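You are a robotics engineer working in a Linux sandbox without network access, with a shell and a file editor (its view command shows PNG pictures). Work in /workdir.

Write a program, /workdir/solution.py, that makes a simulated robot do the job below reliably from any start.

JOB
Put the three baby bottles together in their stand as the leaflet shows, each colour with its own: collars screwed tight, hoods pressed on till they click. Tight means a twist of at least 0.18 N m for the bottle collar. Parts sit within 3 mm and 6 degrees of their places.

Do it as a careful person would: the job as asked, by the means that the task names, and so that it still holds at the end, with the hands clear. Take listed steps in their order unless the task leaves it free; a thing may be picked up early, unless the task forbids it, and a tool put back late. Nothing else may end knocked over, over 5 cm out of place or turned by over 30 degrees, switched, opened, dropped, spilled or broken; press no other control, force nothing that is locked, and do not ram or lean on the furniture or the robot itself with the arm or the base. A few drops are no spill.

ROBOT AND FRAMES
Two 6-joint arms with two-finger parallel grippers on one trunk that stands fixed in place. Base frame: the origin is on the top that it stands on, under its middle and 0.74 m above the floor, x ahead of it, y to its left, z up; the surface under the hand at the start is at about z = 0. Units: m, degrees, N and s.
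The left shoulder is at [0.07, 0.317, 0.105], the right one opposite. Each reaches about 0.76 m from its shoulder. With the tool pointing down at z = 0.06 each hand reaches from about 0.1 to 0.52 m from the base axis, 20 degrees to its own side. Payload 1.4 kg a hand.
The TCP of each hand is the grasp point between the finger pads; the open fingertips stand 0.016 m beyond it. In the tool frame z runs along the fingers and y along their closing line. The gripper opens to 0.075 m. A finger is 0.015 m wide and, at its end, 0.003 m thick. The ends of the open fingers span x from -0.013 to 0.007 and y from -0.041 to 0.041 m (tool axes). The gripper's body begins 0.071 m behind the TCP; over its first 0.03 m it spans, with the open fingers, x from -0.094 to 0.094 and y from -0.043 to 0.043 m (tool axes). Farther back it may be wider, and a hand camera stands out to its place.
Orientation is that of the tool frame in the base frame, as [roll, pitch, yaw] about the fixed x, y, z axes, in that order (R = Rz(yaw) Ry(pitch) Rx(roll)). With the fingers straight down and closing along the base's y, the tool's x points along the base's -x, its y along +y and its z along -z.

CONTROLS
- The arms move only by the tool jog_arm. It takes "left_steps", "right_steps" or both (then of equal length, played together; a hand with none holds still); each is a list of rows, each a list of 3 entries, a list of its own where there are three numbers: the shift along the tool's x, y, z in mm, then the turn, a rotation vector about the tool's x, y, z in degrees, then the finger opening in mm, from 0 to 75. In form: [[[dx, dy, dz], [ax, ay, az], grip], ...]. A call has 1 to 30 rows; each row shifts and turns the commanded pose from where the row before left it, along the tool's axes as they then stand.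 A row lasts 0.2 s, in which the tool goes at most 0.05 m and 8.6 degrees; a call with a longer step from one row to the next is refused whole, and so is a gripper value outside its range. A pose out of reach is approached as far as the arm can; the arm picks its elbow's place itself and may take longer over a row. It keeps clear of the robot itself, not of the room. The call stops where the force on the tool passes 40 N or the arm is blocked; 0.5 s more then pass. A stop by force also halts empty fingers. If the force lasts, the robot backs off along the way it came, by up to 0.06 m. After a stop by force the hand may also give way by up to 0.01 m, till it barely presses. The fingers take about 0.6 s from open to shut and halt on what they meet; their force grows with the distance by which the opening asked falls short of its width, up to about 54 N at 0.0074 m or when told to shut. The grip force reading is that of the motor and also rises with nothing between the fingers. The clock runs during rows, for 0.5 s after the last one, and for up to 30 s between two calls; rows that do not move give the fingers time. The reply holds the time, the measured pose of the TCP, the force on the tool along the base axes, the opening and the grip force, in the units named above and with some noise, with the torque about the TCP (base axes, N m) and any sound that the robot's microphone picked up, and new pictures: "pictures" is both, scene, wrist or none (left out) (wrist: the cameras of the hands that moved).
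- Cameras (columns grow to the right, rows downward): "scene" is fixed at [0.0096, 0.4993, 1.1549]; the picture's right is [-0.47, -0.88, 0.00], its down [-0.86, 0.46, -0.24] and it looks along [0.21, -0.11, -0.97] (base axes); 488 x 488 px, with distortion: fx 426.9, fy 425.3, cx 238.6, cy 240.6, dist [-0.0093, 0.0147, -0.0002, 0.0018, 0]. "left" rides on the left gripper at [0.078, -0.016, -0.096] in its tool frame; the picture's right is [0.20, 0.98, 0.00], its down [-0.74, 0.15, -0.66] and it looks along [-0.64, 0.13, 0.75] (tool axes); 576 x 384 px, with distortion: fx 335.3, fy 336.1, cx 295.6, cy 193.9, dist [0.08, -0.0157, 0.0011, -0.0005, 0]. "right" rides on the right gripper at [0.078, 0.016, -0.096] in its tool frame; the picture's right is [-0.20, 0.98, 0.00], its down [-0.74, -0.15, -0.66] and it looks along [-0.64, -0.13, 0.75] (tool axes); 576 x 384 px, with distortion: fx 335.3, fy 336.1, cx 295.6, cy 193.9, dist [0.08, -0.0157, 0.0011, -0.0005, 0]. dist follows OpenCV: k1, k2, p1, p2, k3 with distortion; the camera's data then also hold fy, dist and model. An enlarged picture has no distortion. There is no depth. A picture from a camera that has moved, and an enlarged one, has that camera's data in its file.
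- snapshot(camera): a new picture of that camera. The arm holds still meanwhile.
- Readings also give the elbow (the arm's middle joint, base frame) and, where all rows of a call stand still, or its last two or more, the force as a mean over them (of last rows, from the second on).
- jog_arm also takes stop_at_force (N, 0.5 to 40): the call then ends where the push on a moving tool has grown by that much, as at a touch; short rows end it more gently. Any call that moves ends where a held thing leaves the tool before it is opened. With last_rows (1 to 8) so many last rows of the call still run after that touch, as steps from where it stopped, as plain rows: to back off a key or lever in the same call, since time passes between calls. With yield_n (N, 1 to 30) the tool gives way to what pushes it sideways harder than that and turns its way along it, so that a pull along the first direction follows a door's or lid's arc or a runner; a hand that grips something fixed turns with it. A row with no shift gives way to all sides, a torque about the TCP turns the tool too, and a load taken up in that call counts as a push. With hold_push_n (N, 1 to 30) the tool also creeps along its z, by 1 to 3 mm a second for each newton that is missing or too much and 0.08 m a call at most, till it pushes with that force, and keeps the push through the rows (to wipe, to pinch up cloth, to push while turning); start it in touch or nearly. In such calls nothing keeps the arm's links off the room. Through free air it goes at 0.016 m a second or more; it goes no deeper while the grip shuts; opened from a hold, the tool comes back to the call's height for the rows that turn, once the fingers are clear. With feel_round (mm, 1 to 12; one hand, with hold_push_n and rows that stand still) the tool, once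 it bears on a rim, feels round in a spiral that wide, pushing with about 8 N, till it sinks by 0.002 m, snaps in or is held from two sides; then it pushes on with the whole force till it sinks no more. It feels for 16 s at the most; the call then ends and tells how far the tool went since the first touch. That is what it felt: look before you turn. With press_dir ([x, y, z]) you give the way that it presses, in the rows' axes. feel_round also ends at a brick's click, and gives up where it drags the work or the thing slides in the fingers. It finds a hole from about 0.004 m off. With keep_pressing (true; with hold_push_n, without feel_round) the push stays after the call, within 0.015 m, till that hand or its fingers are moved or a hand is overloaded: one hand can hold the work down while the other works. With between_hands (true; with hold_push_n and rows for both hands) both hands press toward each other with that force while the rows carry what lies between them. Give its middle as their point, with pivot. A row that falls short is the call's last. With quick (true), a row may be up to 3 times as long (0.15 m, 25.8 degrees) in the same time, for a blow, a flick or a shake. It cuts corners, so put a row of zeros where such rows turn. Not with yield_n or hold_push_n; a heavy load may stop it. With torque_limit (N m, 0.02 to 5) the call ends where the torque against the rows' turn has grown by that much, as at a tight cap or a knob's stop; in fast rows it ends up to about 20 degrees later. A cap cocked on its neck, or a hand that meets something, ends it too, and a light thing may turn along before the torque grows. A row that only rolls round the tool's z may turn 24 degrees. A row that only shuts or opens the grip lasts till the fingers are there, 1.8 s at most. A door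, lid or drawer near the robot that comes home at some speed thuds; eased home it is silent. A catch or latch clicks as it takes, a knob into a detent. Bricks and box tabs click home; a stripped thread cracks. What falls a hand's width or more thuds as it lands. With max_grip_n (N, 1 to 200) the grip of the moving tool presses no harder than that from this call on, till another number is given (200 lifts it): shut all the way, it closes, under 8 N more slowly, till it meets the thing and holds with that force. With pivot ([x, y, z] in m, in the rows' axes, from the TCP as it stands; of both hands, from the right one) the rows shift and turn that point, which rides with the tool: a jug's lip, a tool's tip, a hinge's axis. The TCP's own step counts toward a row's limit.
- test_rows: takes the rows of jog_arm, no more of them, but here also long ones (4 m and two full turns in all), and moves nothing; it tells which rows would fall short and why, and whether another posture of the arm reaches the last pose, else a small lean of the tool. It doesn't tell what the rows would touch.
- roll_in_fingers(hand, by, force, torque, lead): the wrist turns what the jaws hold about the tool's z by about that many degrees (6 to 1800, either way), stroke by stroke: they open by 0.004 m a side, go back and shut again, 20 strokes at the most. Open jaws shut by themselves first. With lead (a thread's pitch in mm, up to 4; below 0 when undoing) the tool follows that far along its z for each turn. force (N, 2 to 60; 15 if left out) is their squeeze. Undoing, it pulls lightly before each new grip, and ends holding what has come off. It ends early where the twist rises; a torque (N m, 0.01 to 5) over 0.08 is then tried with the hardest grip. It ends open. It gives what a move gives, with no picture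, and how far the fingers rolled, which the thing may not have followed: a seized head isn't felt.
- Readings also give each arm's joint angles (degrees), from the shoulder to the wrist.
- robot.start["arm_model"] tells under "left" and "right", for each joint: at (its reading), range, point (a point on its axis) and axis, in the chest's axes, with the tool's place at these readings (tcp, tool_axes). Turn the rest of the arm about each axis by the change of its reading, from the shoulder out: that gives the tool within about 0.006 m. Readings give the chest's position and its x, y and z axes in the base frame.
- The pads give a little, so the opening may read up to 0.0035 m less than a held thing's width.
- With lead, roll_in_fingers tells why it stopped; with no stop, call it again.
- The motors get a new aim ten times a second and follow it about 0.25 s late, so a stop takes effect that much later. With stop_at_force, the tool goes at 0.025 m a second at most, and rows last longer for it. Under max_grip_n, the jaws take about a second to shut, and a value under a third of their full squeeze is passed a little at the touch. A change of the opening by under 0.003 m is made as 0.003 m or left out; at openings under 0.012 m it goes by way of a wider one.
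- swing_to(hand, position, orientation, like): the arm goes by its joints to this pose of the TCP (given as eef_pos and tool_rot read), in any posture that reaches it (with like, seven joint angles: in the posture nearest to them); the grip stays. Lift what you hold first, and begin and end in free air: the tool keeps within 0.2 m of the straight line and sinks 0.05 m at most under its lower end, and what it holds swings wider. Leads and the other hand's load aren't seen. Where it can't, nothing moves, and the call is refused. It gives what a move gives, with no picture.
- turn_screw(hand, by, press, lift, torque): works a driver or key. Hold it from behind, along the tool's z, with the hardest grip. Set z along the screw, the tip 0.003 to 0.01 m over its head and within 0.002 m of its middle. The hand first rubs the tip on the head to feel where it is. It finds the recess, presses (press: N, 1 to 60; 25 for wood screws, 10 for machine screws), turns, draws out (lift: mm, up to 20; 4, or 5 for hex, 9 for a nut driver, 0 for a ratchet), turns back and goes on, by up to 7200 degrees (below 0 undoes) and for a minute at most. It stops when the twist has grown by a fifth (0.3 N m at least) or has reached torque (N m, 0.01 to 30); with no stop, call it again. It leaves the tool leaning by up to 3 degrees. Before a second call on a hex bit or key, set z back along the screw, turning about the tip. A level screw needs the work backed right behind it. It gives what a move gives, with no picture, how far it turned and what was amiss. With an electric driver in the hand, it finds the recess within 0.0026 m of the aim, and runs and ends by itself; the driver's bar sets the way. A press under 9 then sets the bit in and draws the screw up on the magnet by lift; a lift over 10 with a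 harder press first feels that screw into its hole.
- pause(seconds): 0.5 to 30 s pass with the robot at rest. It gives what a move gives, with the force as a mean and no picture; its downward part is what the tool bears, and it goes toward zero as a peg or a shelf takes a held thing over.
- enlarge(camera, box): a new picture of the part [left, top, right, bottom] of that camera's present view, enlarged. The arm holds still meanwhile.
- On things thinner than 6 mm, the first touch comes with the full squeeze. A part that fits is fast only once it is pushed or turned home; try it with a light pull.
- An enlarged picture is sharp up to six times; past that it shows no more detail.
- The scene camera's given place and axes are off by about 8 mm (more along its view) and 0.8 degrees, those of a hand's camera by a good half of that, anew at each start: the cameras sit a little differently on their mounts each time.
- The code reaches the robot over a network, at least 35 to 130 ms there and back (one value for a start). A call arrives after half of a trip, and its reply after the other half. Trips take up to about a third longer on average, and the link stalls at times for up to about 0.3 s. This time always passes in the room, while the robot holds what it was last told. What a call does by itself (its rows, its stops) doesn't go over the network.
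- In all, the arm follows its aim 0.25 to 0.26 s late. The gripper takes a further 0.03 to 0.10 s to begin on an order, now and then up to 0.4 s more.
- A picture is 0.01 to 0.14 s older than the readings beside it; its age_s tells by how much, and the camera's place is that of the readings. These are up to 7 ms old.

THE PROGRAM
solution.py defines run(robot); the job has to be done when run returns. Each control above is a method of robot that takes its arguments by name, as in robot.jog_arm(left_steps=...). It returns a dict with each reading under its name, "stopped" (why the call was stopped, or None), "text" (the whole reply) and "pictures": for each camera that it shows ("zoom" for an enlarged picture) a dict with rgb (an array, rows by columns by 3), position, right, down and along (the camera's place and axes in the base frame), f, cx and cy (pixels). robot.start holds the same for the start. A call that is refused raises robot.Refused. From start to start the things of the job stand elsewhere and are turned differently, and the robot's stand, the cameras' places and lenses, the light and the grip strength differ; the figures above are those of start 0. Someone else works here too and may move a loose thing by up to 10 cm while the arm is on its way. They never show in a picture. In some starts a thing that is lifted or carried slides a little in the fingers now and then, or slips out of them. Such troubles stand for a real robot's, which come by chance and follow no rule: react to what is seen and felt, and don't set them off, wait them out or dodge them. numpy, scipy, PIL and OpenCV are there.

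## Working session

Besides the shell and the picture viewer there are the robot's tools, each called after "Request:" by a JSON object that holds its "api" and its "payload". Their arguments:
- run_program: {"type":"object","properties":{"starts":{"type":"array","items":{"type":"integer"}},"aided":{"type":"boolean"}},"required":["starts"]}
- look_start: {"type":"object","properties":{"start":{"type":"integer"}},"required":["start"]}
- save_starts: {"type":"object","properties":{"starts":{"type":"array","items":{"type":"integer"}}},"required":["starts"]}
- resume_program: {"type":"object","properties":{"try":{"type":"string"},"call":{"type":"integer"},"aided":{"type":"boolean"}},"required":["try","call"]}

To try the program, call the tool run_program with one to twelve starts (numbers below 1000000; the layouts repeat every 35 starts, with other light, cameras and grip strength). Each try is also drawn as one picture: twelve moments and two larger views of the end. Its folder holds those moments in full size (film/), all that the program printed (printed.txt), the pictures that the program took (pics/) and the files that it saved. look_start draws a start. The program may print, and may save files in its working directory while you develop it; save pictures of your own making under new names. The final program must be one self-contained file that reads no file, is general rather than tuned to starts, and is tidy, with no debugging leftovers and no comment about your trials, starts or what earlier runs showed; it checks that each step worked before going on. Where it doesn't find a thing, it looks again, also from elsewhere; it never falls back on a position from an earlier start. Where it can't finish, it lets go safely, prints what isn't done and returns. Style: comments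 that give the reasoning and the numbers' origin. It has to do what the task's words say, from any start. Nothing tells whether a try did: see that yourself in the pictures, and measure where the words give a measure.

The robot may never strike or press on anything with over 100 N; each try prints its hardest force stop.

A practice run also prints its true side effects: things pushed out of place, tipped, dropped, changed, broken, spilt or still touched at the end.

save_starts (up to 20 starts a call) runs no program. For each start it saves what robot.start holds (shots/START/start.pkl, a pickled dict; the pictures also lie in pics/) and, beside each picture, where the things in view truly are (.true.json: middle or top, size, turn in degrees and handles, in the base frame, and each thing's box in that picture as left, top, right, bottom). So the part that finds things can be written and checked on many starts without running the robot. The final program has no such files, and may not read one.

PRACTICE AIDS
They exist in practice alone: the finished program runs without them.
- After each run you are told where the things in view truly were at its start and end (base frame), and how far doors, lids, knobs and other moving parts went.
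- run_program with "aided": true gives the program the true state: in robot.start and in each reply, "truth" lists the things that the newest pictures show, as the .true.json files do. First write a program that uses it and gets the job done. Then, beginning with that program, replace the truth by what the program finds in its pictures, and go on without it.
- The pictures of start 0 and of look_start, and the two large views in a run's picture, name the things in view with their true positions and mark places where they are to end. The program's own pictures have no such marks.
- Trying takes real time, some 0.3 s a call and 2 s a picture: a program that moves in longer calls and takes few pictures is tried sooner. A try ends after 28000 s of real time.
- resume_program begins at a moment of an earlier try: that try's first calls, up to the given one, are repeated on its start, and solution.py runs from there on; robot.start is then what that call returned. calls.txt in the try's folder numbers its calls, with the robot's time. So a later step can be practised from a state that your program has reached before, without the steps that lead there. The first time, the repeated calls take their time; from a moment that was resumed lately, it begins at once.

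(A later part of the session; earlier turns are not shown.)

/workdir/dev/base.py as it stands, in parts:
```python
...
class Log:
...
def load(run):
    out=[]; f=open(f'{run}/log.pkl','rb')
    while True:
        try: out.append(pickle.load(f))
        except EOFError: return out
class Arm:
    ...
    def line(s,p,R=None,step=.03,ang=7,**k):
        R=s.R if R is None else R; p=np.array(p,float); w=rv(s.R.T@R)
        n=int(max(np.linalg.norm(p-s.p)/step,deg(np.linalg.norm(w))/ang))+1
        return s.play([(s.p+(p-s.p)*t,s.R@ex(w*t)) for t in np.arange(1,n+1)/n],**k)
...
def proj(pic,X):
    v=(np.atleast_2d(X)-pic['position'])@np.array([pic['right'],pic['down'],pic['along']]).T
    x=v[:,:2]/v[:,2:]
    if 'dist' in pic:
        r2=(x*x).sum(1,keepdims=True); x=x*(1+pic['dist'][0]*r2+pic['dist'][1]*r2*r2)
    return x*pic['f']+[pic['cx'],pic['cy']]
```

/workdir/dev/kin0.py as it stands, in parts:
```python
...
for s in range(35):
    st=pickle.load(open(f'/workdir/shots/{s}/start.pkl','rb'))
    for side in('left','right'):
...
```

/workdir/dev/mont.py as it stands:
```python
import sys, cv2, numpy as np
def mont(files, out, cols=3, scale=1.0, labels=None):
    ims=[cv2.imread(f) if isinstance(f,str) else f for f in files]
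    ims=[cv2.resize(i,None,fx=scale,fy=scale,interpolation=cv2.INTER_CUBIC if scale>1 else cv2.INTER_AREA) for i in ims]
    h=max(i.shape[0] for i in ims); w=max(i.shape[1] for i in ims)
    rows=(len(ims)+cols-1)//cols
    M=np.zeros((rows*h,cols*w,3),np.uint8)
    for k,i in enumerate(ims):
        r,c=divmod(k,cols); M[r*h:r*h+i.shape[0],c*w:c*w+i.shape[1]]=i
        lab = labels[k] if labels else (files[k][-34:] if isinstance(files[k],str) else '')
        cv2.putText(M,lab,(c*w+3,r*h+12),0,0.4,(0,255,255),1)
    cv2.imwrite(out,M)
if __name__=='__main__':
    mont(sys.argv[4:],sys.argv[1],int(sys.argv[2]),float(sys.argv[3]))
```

```bash
cd /workdir; d=$(ls -d runs/* | tail -1); sed 's/array//g' $d/printed.txt | tr -s ' ' | head -24; python3 dev/mont.py v/a.png 4 0.7 $(ls $d/pics/*_left.png | sed -n 2,9p) $(ls $d/pics/*_right.png | sed -n 2,9p)
```

```text
left [-32. -32. 108. 82. -16. 56.] (([ 1.5, -3. , -0.4]), ([-1.43, -0.34, 1.14])) (([ 1.4, -1.9, 0. ]), ([-0.63, -0.25, 0.13])) (([ 1.4, -1.9, -0.1]), ([-0.63, -0.25, 0.13])) (([ 1.4, -1.8, -0.1]), ([-0.63, -0.25, 0.13])) [0.2 0. 0.3]
left [-50. -2. 87. 84. -29. 91.] (([-0.1, -0.8, -2.1]), ([-1.46, 0.1 , 1.24])) (([ 0.6, -0. , -0.4]), ([-0.53, 0.19, 0.52])) (([ 0.6, -0.1, -0.4]), ([-0.6 , 0.13, 0.47])) (([ 0.7, -0.1, -0.3]), ([-0.6 , 0.13, 0.47])) [-0.1 0. 0.2]
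left [-24. -5. 90. 80. 13. -35.] (([ 0.3, 3.7, -1.8]), ([ 1.31, -0.21, -1.26])) (([ 0. , 2.1, -1. ]), ([ 0.85, 0.12, -0.31])) (([ 0. , 2.1, -1. ]), ([ 0.85, 0.12, -0.31])) (([ 0. , 2.1, -0.9]), ([ 0.85, 0.12, -0.31])) [ 0.3 0. -0.3]
left [ 10. -24. 109. 85. 47. -80.] (([ 0.9, 2.5, -2.8]), ([ 1.59, -1.07, -0.51])) (([ 1.1, 1.5, -0.9]), ([ 0.86, -0.72, -0.24])) (([ 1.1, 1.5, -1. ]), ([ 0.86, -0.72, -0.14])) (([ 1.1, 1.5, -1. ]), ([ 0.86, -0.72, -0.14])) [-0.1 -0.1 -0. ]
left [ 18. -8. 110. 82. 56. -77.] (([-1. , 0.9, -1.9]), ([1.07, 0.78, 0.28])) (([-0.8, 0.6, -0.8]), ([0.38, 0.56, 0.42])) (([-0.8, 0.6, -0.9]), ([0.38, 0.62, 0.34])) (([-0.8, 0.6, -0.9]), ([0.38, 0.62, 0.34])) [ 0.1 -0.1 0.1]
left [-42. -4. 91. 84. -12. 93.] (([-0.9, -2.2, -0.9]), ([-1.27, 0.34, 1.35])) (([ 0.2, -1.6, -0.1]), ([-0.55, 0.1 , 0.51])) (([-0.1, -1.5, -0.3]), ([-0.55, 0.1 , 0.51])) (([-0.1, -1.4, -0.3]), ([-0.55, 0.1 , 0.41])) [-0.2 -0.5 -0. ]
left [ 29. -26. 112. 76. 55. -99.] (([-1.2, -1.2, -3.4]), ([ 1.4 , -0.1 , -0.55])) (([-0.1, -0.7, -2. ]), ([ 0.59, 0.14, -0. ])) (([-0.1, -0.7, -1.9]), ([ 0.59, 0.14, -0. ])) (([-0.1, -0.7, -1.9]), ([ 0.59, 0.14, -0. ])) [-0. 0.2 0.1]
left [ 4. -5. 108. 71. 45. -81.] (([-1.1, -2.5, 1.7]), ([-1.09, 0.96, 0.68])) (([-1.1, -2.3, 0.9]), ([-0.7 , 0.43, 0.3 ])) (([-1. , -2.3, 1. ]), ([-0.7 , 0.43, 0.3 ])) (([-1. , -2.3, 1. ]), ([-0.7 , 0.43, 0.3 ])) [0.3 0.2 0.2]
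left [ 35. -3. 109. 85. 57. -108.] (([ 0.7, 0.2, -2.3]), ([ 1.27, -0.32, -0.48])) (([ 0.7, 0. , -2.1]), ([ 0.91, -0.11, -0.42])) (([ 0.7, 0. , -2. ]), ([ 0.91, -0.11, -0.42])) (([ 0.8, 0. , -2. ]), ([ 0.91, -0.11, -0.42])) [0. 0.2 0.3]
left [-24. -5. 88. 85. -0. 50.] (([ 0.4, -2.4, -0.8]), ([-0.86, 0.33, 1.21])) (([ 0.8, -1.5, -0.4]), ([-0.52, 0.23, 0.54])) (([ 0.9, -1.5, -0.4]), ([-0.52, 0.23, 0.54])) (([ 0.9, -1.5, -0.3]), ([-0.52, 0.23, 0.54])) [ 0. -0. 0.2]
left [ 23. -14. 104. 76. 52. -102.] (([-1.6, -0.5, -3.6]), ([ 1.54, -0.02, -0.85])) (([-0.6, -0.1, -2.9]), ([ 0.83, 0.36, -0.14])) (([-0.6, -0.1, -2.9]), ([ 0.83, 0.36, -0.14])) (([-0.6, -0.1, -3. ]), ([ 0.83, 0.36, -0.14])) [-0.1 -0.2 -0.2]
left [ 16. -48. 120. 72. 40. -103.] (([-1.7, -3.1, 0.3]), ([-0.75, 0.69, -0.83])) (([-1.4, -2.3, -0.8]), ([-0.13, 0.1 , -0.21])) (([-1.4, -2.3, -0.8]), ([-0.13, 0.18, -0.27])) (([-1.5, -2.3, -0.9]), ([-0.13, 0.18, -0.27])) [0.2 0. 0.2]
left [-63. 12. 91. 75. -38. 91.] (([-1. , -0.1, -1.9]), ([-1.41, 0.38, 1.13])) (([-0. , -0.5, -1.1]), ([-0.68, 0.22, 0.35])) (([-0. , -0.5, -1.1]), ([-0.68, 0.22, 0.35])) (([-0. , -0.5, -1.2]), ([-0.68, 0.22, 0.35])) [0.1 0.1 0. ]
left [ -63. 11. 71. 84. -14. -105.] (([ 2.9, -0.6, -2.2]), ([ 0.61, -0.58, -1.58])) (([ 2.7, -1.5, -1.8]), ([ 0.13, -0.22, -0.5 ])) (([ 2.7, -1.5, -1.6]), ([ 0.13, -0.22, -0.5 ])) (([ 2.7, -1.5, -1.5]), ([ 0.06, -0.29, -0.52])) [-0.2 -0.1 -0. ]
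left [-30. -10. 93. 81. 13. -87.] (([ 2.1, 1.3, -2. ]), ([1.26, 0.32, 1.14])) (([ 1.4, -0.2, -1.1]), ([0.46, 0.41, 0.51])) (([ 1.4, -0.2, -1.1]), ([0.46, 0.41, 0.51])) (([ 1.4, -0.1, -1.1]), ([0.46, 0.41, 0.51])) [-0.3 -0.1 -0.2]
left [ 19. 12. 96. 80. 53. -95.] (([-1.6, -0.5, -1.7]), ([ 1.36, -0.04, -0.49])) (([-0.9, -0.7, 0.2]), ([ 0.53, -0.08, -0.12])) (([-0.9, -0.7, 0.1]), ([ 0.53, -0.08, -0.12])) (([-0.9, -0.7, 0. ]), ([ 0.49, -0.03, -0.2 ])) [ 0. -0. 0.2]
left [ 24. -22. 132. 53. 59. -90.] (([-2.1, -0.8, -2.5]), ([-0.08, 2.75, 0.52])) (([ 0.6, -0.3, -1.4]), ([0.45, 1.09, 0.51])) (([ 0.5, -0.3, -1.5]), ([0.45, 1.09, 0.51])) (([ 0.5, -0.3, -1.5]), ([0.45, 1.09, 0.51])) [-0.1 0.1 -0.2]
left [ -0. 6. 85. 85. 34. -64.] (([ 4.2, -3.4, 2.7]), ([-1.26, -0.77, 0.9 ])) (([ 1. , -1.7, 0.9]), ([-0.48, -0.12, 0.17])) (([ 1. , -1.7, 1. ]), ([-0.4 , -0.18, 0.17])) (([ 1.1, -1.7, 1. ]), ([-0.4 , -0.18, 0.17])) [ 0.1 -0.1 -0.1]
left [ -39. -31. 109. 64. 0. -106.] (([-2.4, -0.3, -0.8]), ([ 0.52, 0.63, -1.05])) (([-0.7, -0.1, -0.4]), ([ 0.34, 0.5 , -0.41])) (([-0.7, -0.1, -0.5]), ([ 0.34, 0.5 , -0.41])) (([-0.7, -0.1, -0.5]), ([ 0.34, 0.5 , -0.41])) [ 0.3 0.2 -0.5]
left [ 11. -50. 127. 59. 43. -114.] (([ 1.1, 1. , -4.8]), ([1.5 , 0.43, 0.57])) (([ 0.6, -0.5, -2.3]), ([0.7 , 0.08, 0.13])) (([ 0.6, -0.5, -2.4]), ([0.7 , 0.15, 0.06])) (([ 0.6, -0.5, -2.4]), ([0.7 , 0.15, 0.06])) [ 0.1 -0.1 -0.2]
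left [-49. -44. 107. 79. -21. 105.] (([ 1.3, -2.3, 0.1]), ([-1.97, 0.51, 0.76])) (([ 1.9, -2.8, 1.1]), ([-0.56, 0.03, -0.1 ])) (([ 1.9, -2.8, 1.1]), ([-0.56, 0.03, -0.1 ])) (([ 1.9, -2.8, 1.2]), ([-0.56, 0.03, -0.1 ])) [-0. -0.1 -0.5]
left [ -8. 5. 83. 85. 29. -111.] (([0.4, 0.1, 0.1]), ([ 0.66, -0.96, -1.06])) (([ 1.1, -0.2, -0.4]), ([ 0.49, -0.54, -0.41])) (([ 1.2, -0.2, -0.4]), ([ 0.49, -0.54, -0.41])) (([ 1.2, -0.2, -0.4]), ([ 0.49, -0.54, -0.41])) [ 0.3 -0.1 0.2]
right [-21. -33. 108. 82. -14. 33.] (([ 3.2, -4.1, -0.2]), ([-1.66, -0.91, 0.79])) (([ 1.7, -2.1, -0.1]), ([-0.85, -0.67, 0.46])) (([ 1.7, -2.1, -0.2]), ([-0.85, -0.67, 0.46])) (([ 1.7, -2.1, -0.2]), ([-0.9 , -0.59, 0.44])) [ 0.2 -0.1 -0. ]
right [ -2. -4. 82. 80. 5. 108.] (([-3.9, 2.6, -0.9]), ([0.17, 0.66, 2.31])) (([-2.6, 0.8, -1. ]), ([0.24, 0.53, 0.61])) (([-2.6, 0.9, -1. ]), ([0.24, 0.53, 0.61])) (([-2.6, 0.9, -0.9]), ([0.24, 0.53, 0.61])) [0. 0.1 0. ]
```

View /workdir/v/a.png

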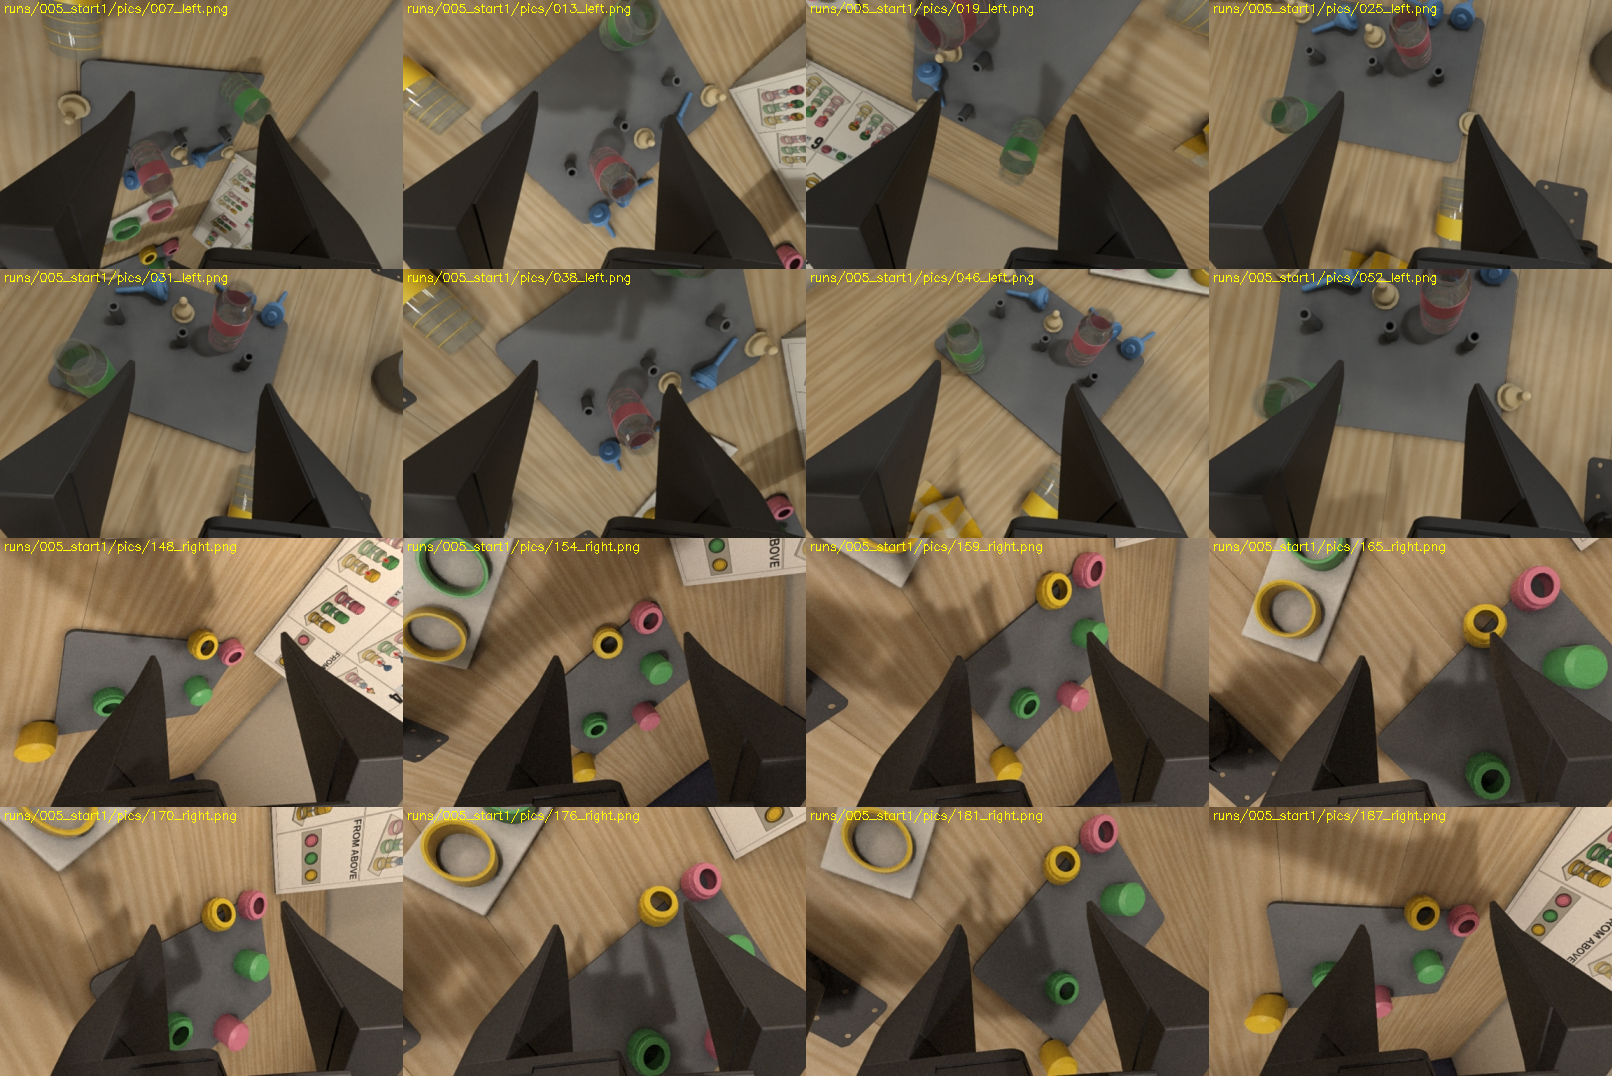

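```bash
cd /workdir; cat > solution.py <<'E'
import sys; sys.path.insert(0,'/workdir/dev')
from base import *
def run(robot):
    r=Log(robot)
    pic=robot.start['pictures']['scene']
    for t in robot.start['truth']:
        if t['name'].split()[-1] in('bottle','vent','teat','collar','hood','stand'):
            u=proj(pic,t['centre'])[0]; h=max(41,pic['f']*max(t['size'])*.6/np.linalg.norm(pic['position']-t['centre']))
            u=np.clip(u,h,488-h)
            r.enlarge(camera='scene',box=[int(u[0]-h),int(u[1]-h),int(u[0]+h),int(u[1]+h)]); print(r.n,t['name'],t['centre'],t['tilt'])
    for s in('left','right'):
        p=np.array(robot.start[s+'_eef_pos'])+[0,0,.1]; u=proj(pic,p)[0]; h=pic['f']*.17/np.linalg.norm(pic['position']-p); u=np.clip(u,h,488-h)
        r.enlarge(camera='scene',box=[int(u[0]-h),int(u[1]-h),int(u[0]+h),int(u[1]+h)]); print(r.n,s)
E
```

```text
(no output)
```

Request:
{"api": "run_program", "payload": {"starts": [1,2,30], "aided": true}}

```text
start 1: the program ran to its end; ended at 1 s after 16 calls; force stops 0; side effects: none; picture: runs/006_start1/film.png
truly, at the start (base frame, m): bottle stand middle [0.311, -0.221, 0.016], turned -153.0 degrees; bottle teat middle [0.202, 0.136, 0.023], turned 79.0 degrees; baby bottle middle [0.455, 0.182, 0.063], turned 14.0 degrees; bottle vent middle [0.325, -0.038, 0.017], turned -119.0 degrees; bottle teat middle [0.392, 0.021, 0.027], turned 151.0 degrees; baby bottle middle [0.206, 0.277, 0.026], turned 4.0 degrees; bottle vent middle [0.465, 0.014, 0.02], turned -56.0 degrees; bottle teat middle [0.53, -0.002, 0.027], turned -52.0 degrees; bottle collar middle [0.48, -0.435, 0.022], turned -71.0 degrees; teat hood middle [0.375, -0.646, 0.032], turned 25.0 degrees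; bottle collar middle [0.276, -0.575, 0.022], turned 8.0 degrees; teat hood middle [0.449, -0.54, 0.032], turned 101.0 degrees; bottle collar middle [0.4, -0.426, 0.021], turned -10.0 degrees; teat hood middle [0.185, -0.662, 0.028], turned 166.0 degrees; drying board middle [0.375, 0.085, 0.022], turned -90.0 degrees; yellow towel middle [0.284, 0.496, 0.015], its own corners [[0.179, 0.369, 0.001], [0.37, 0.378, 0.002], [0.381, 0.619, 0.001], [0.188, 0.613, 0.001]], 33% lying open
truly, at the end (base frame, m): bottle stand middle [0.311, -0.221, 0.016], turned -153.0 degrees; bottle teat middle [0.202, 0.136, 0.023], turned 79.0 degrees; baby bottle middle [0.455, 0.182, 0.063], turned 14.0 degrees; bottle vent middle [0.325, -0.038, 0.017], turned -119.0 degrees; bottle teat middle [0.392, 0.021, 0.027], turned 151.0 degrees; baby bottle middle [0.206, 0.277, 0.026], turned 4.0 degrees; bottle vent middle [0.465, 0.014, 0.02], turned -56.0 degrees; bottle teat middle [0.53, -0.002, 0.027], turned -52.0 degrees; bottle collar middle [0.48, -0.435, 0.022], turned -71.0 degrees; teat hood middle [0.375, -0.646, 0.032], turned 25.0 degrees; bottle collar middle [0.276, -0.575, 0.022], turned 8.0 degrees; teat hood middle [0.449, -0.54, 0.032], turned 101.0 degrees; bottle collar middle [0.4, -0.426, 0.021], turned -10.0 degrees; teat hood middle [0.185, -0.662, 0.028], turned 166.0 degrees; drying board middle [0.375, 0.085, 0.022], turned -90.0 degrees; yellow towel middle [0.284, 0.496, 0.015], its own corners [[0.179, 0.369, 0.001], [0.37, 0.378, 0.002], [0.381, 0.619, 0.001], [0.188, 0.613, 0.001]], 33% lying open
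1 bottle stand [0.311, -0.221, 0.016] 0
2 bottle teat [0.202, 0.136, 0.023] 18
3 baby bottle [0.455, 0.182, 0.063] 0
4 bottle vent [0.325, -0.038, 0.017] 72
5 bottle teat [0.392, 0.021, 0.027] 0
6 baby bottle [0.206, 0.277, 0.026] 90
7 bottle vent [0.465, 0.014, 0.02] 78
8 bottle teat [0.53, -0.002, 0.027] 0
9 bottle collar [0.48, -0.435, 0.022] 0
10 teat hood [0.375, -0.646, 0.032] 0
11 bottle collar [0.276, -0.575, 0.022] 0
12 teat hood [0.449, -0.54, 0.032] 0
13 bottle collar [0.4, -0.426, 0.021] 18
14 teat hood [0.185, -0.662, 0.028] 10
15 left
16 right

start 2: the program ran to its end; ended at 2 s after 17 calls; force stops 0; side effects: none; picture: runs/006_start2/film.png
truly, at the start (base frame, m): bottle stand middle [0.374, 0.225, 0.016], turned -72.0 degrees; baby bottle middle [0.31, 0.734, 0.026], turned 2.0 degrees; bottle vent middle [0.114, 0.434, 0.012], turned 172.0 degrees; bottle teat middle [0.187, 0.473, 0.027], turned -59.0 degrees; baby bottle middle [0.565, 0.492, 0.026], turned 93.0 degrees; bottle vent middle [0.397, 0.605, 0.02], turned -7.0 degrees; bottle teat middle [0.369, 0.449, 0.027], turned 28.0 degrees; baby bottle middle [0.076, 0.549, 0.026], turned -82.0 degrees; bottle vent middle [0.291, 0.452, 0.02], turned 163.0 degrees; bottle teat middle [0.461, 0.417, 0.027], turned -118.0 degrees; bottle collar middle [0.462, -0.045, 0.022], turned -46.0 degrees; teat hood middle [0.322, -0.051, 0.032], turned -173.0 degrees; teat hood middle [0.329, 0.018, 0.032], turned 86.0 degrees; bottle collar middle [0.312, -0.23, 0.019], turned -67.0 degrees; teat hood middle [0.179, -0.166, 0.032], turned 163.0 degrees; drying board middle [0.325, -0.095, 0.004], turned -90.0 degrees
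truly, at the end (base frame, m): bottle stand middle [0.374, 0.225, 0.016], turned -72.0 degrees; baby bottle middle [0.31, 0.734, 0.026], turned 2.0 degrees; bottle vent middle [0.114, 0.434, 0.012], turned 172.0 degrees; bottle teat middle [0.187, 0.473, 0.027], turned -59.0 degrees; baby bottle middle [0.565, 0.492, 0.026], turned 93.0 degrees; bottle vent middle [0.397, 0.605, 0.02], turned -7.0 degrees; bottle teat middle [0.369, 0.449, 0.027], turned 28.0 degrees; baby bottle middle [0.076, 0.549, 0.026], turned -82.0 degrees; bottle vent middle [0.291, 0.452, 0.02], turned 163.0 degrees; bottle teat middle [0.461, 0.417, 0.027], turned -118.0 degrees; bottle collar middle [0.462, -0.045, 0.022], turned -46.0 degrees; teat hood middle [0.322, -0.051, 0.032], turned -173.0 degrees; teat hood middle [0.329, 0.018, 0.032], turned 86.0 degrees; bottle collar middle [0.312, -0.23, 0.019], turned -67.0 degrees; teat hood middle [0.179, -0.166, 0.032], turned 163.0 degrees; drying board middle [0.325, -0.095, 0.004], turned -90.0 degrees
1 bottle stand [0.374, 0.225, 0.016] 0
2 baby bottle [0.31, 0.734, 0.026] 90
3 bottle vent [0.114, 0.434, 0.012] 78
4 bottle teat [0.187, 0.473, 0.027] 0
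5 baby bottle [0.565, 0.492, 0.026] 90
6 bottle vent [0.397, 0.605, 0.02] 78
7 bottle teat [0.369, 0.449, 0.027] 0
8 baby bottle [0.076, 0.549, 0.026] 90
9 bottle vent [0.291, 0.452, 0.02] 78
10 bottle teat [0.461, 0.417, 0.027] 0
11 bottle collar [0.462, -0.045, 0.022] 0
12 teat hood [0.322, -0.051, 0.032] 0
13 teat hood [0.329, 0.018, 0.032] 0
14 bottle collar [0.312, -0.23, 0.019] 12
15 teat hood [0.179, -0.166, 0.032] 0
16 left
17 right

start 30: the program ran to its end; ended at 1 s after 17 calls; force stops 0; side effects: none; picture: runs/006_start30/film.png
truly, at the start (base frame, m): bottle stand middle [0.425, 0.161, 0.016], turned 54.0 degrees; baby bottle middle [0.401, 0.582, 0.063], turned 147.0 degrees; bottle vent middle [0.225, 0.418, 0.016], turned -77.0 degrees; bottle teat middle [0.079, 0.451, 0.019], turned 138.0 degrees; baby bottle middle [0.527, 0.578, 0.063], turned 23.0 degrees; bottle vent middle [0.317, 0.441, 0.02], turned 148.0 degrees; bottle teat middle [0.423, 0.371, 0.027], turned -95.0 degrees; baby bottle middle [0.259, 0.687, 0.026], turned 6.0 degrees; bottle vent middle [0.424, 0.5, 0.02], turned 162.0 degrees; bottle teat middle [0.512, 0.354, 0.024], turned 147.0 degrees; bottle collar middle [0.547, -0.094, 0.02], turned -153.0 degrees; bottle collar middle [0.268, -0.153, 0.022], turned -19.0 degrees; teat hood middle [0.438, -0.28, 0.029], turned 169.0 degrees; bottle collar middle [0.446, -0.118, 0.022], turned 120.0 degrees; teat hood middle [0.286, -0.262, 0.032], turned 175.0 degrees; drying board middle [0.379, -0.146, 0.004], turned -92.0 degrees
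truly, at the end (base frame, m): bottle stand middle [0.425, 0.161, 0.016], turned 54.0 degrees; baby bottle middle [0.401, 0.582, 0.063], turned 147.0 degrees; bottle vent middle [0.225, 0.418, 0.016], turned -77.0 degrees; bottle teat middle [0.079, 0.451, 0.019], turned 138.0 degrees; baby bottle middle [0.527, 0.578, 0.063], turned 23.0 degrees; bottle vent middle [0.317, 0.441, 0.02], turned 148.0 degrees; bottle teat middle [0.423, 0.371, 0.027], turned -95.0 degrees; baby bottle middle [0.259, 0.687, 0.026], turned 6.0 degrees; bottle vent middle [0.424, 0.5, 0.02], turned 162.0 degrees; bottle teat middle [0.512, 0.354, 0.024], turned 147.0 degrees; bottle collar middle [0.547, -0.094, 0.02], turned -153.0 degrees; bottle collar middle [0.268, -0.153, 0.022], turned -19.0 degrees; teat hood middle [0.438, -0.28, 0.029], turned 169.0 degrees; bottle collar middle [0.446, -0.118, 0.022], turned 120.0 degrees; teat hood middle [0.286, -0.262, 0.032], turned 175.0 degrees; drying board middle [0.379, -0.146, 0.004], turned -92.0 degrees
1 bottle stand [0.425, 0.161, 0.016] 0
2 baby bottle [0.401, 0.582, 0.063] 0
3 bottle vent [0.225, 0.418, 0.016] 85
4 bottle teat [0.079, 0.451, 0.019] 0
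5 baby bottle [0.527, 0.578, 0.063] 0
6 bottle vent [0.317, 0.441, 0.02] 78
7 bottle teat [0.423, 0.371, 0.027] 0
8 baby bottle [0.259, 0.687, 0.026] 90
9 bottle vent [0.424, 0.5, 0.02] 78
10 bottle teat [0.512, 0.354, 0.024] 19
11 bottle collar [0.547, -0.094, 0.02] 16
12 bottle collar [0.268, -0.153, 0.022] 0
13 teat hood [0.438, -0.28, 0.029] 15
14 bottle collar [0.446, -0.118, 0.022] 0
15 teat hood [0.286, -0.262, 0.032] 0
16 left
17 right
```

```bash
cd /workdir; a=runs/006_start1/pics; b=runs/006_start2/pics; c=runs/006_start30/pics; python3 dev/mont.py v/a.png 4 1 $a/011_zoom.png $a/010_zoom.png $a/001_zoom.png $a/016_zoom.png $b/008_zoom.png $b/002_zoom.png $b/004_zoom.png $b/016_zoom.png $c/002_zoom.png $c/003_zoom.png $c/004_zoom.png $c/016_zoom.png
```

```text
(no output)
```

View /workdir/v/a.png

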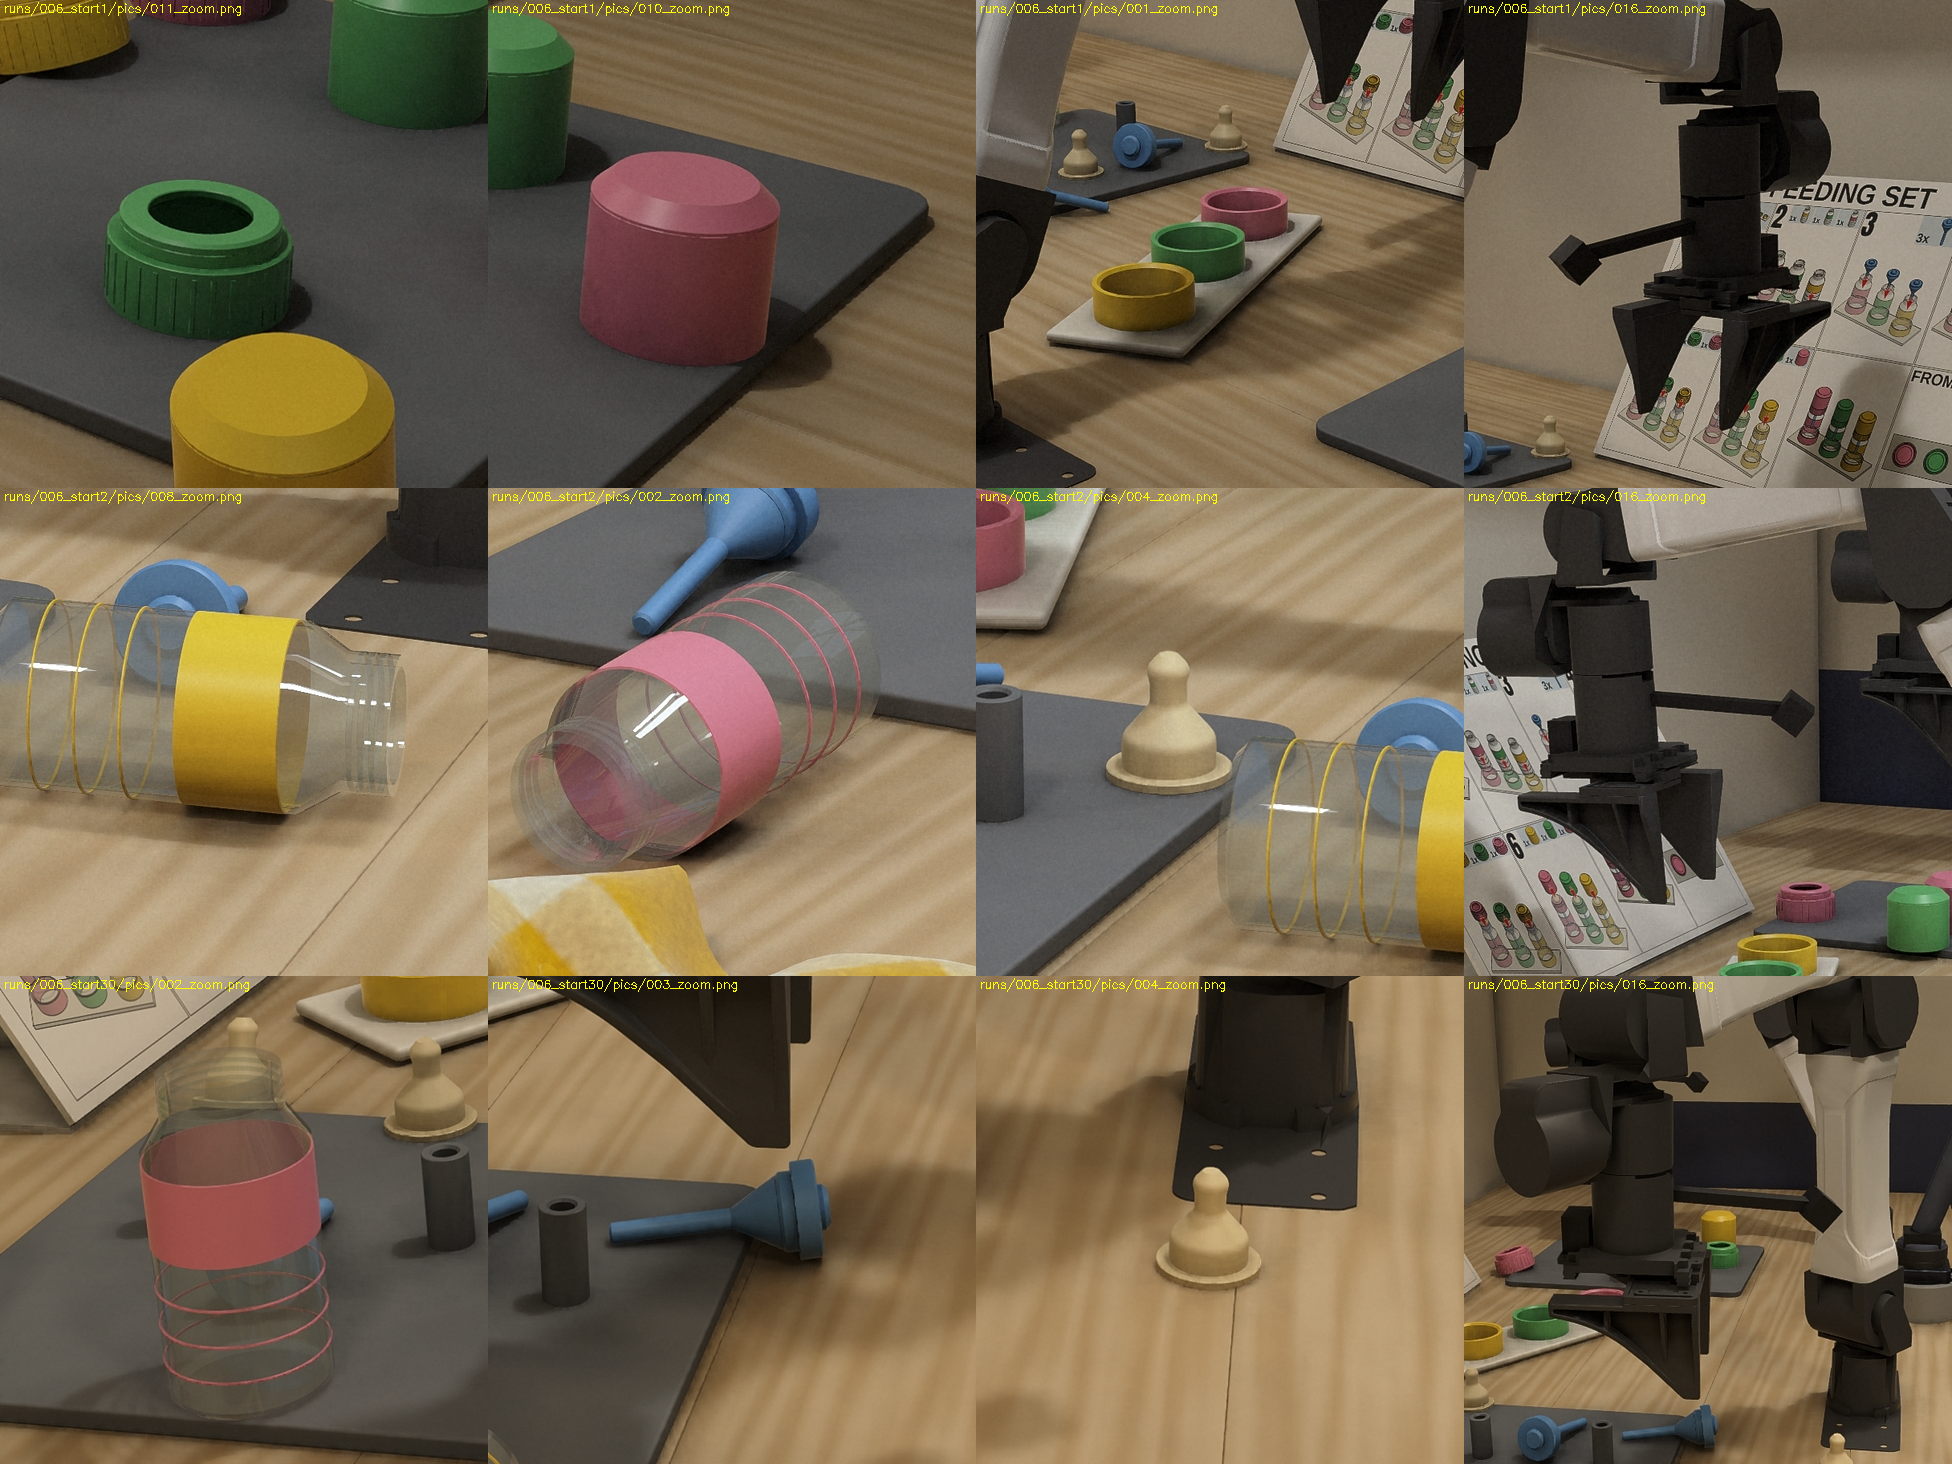

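```bash
cd /workdir; cat > dev/t.py <<'E'
import numpy as np, pickle, json, cv2
from mont import mont
W=[];H=np.zeros((500,500));H2=np.zeros((500,500));ims=[]
for s in range(35):
    st=pickle.load(open(f'/workdir/shots/{s}/start.pkl','rb'))
    o=[]
    for c in('left','right'):
        im=cv2.GaussianBlur(st['pictures'][c]['rgb'].astype(np.float32),(0,0),1.5)
        L=np.log(im+4); u=L[...,0]-L[...,1]; v=L[...,2]-L[...,1]
        m=(im[...,1]>50)&(u>.08)&(u<.42)&(v<-.25)&(v>-.7)
        h,e1,e2=np.histogram2d(u[m],v[m],bins=100,range=[[0,1],[-1,0]]); h=cv2.GaussianBlur(h,(0,0),2); i,j=np.unravel_index(h.argmax(),h.shape)
        w=np.array([e1[i]+.005,e2[j]+.005])
        f=im[300:340,100:140] if c=='left' else im[300:340,160:200]
        fl=np.log(np.median(f.reshape(-1,3),0)+4)
        o+=[w.round(2),np.median(im[m],0).round(),np.median(f.reshape(-1,3),0).round(),m.mean().round(2)]
        b=im.max(2)>50
        H+=np.histogram2d(v[b]-w[1],u[b]-w[0],bins=500,range=[[-1.5,1.0],[-1.25,1.25]])[0]
    if s%3==0: print(s,*o)
X=np.log1p(H); X=(255*X/X.max()).astype(np.uint8); X=cv2.applyColorMap(cv2.resize(X,(1000,1000),interpolation=0),cv2.COLORMAP_TURBO)
for k in np.arange(-1.5,1.3,.25):
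    cv2.line(X,(int((k+1.25)*400),0),(int((k+1.25)*400),1000),(90,90,90),1); cv2.putText(X,str(k),(int((k+1.25)*400),12),0,.4,(255,255,255))
    cv2.line(X,(0,int((k+1.5)*400)),(1000,int((k+1.5)*400)),(90,90,90),1); cv2.putText(X,str(k),(0,int((k+1.5)*400)),0,.4,(255,255,255))
cv2.imwrite('/workdir/v/a.png',X)
E
cd dev; python3 t.py
```

```text
0 [ 0.15 -0.32] [166. 143. 102.] [49. 43. 35.] 0.46 [ 0.22 -0.38] [122.  97.  64.] [29. 24. 16.] 0.62
3 [ 0.16 -0.31] [178. 151. 109.] [51. 45. 37.] 0.46 [ 0.12 -0.29] [146. 127.  91.] [33. 30. 23.] 0.53
6 [ 0.18 -0.31] [164. 136.  96.] [39. 33. 24.] 0.43 [ 0.18 -0.3 ] [124. 102.  73.] [29. 25. 18.] 0.54
9 [ 0.2  -0.36] [170. 136.  92.] [47. 41. 33.] 0.48 [ 0.18 -0.32] [138. 113.  80.] [39. 34. 28.] 0.24
12 [ 0.16 -0.29] [141. 118.  85.] [32. 27. 22.] 0.48 [ 0.2  -0.34] [127. 101.  70.] [32. 26. 19.] 0.59
15 [ 0.24 -0.36] [181. 142.  98.] [45. 34. 23.] 0.38 [ 0.24 -0.38] [129.  99.  65.] [31. 24. 17.] 0.58
18 [ 0.34 -0.4 ] [146. 104.  68.] [38. 25. 16.] 0.48 [ 0.15 -0.29] [128. 109.  79.] [31. 29. 25.] 0.35
21 [ 0.16 -0.3 ] [145. 122.  88.] [39. 35. 29.] 0.4 [ 0.2  -0.32] [140. 113.  79.] [33. 27. 20.] 0.65
24 [ 0.2  -0.29] [154. 125.  92.] [34. 27. 21.] 0.38 [ 0.22 -0.31] [119.  93.  66.] [30. 25. 20.] 0.52
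27 [ 0.2  -0.32] [155. 126.  89.] [43. 36. 27.] 0.48 [ 0.2  -0.29] [152. 123.  88.] [39. 33. 27.] 0.28
30 [ 0.18 -0.36] [160. 134.  93.] [39. 32. 22.] 0.45 [ 0.16 -0.31] [114.  95.  66.] [29. 26. 21.] 0.51
33 [ 0.2  -0.29] [166. 135.  98.] [45. 37. 28.] 0.53 [ 0.18 -0.26] [152. 124.  91.] [40. 34. 29.] 0.17
```

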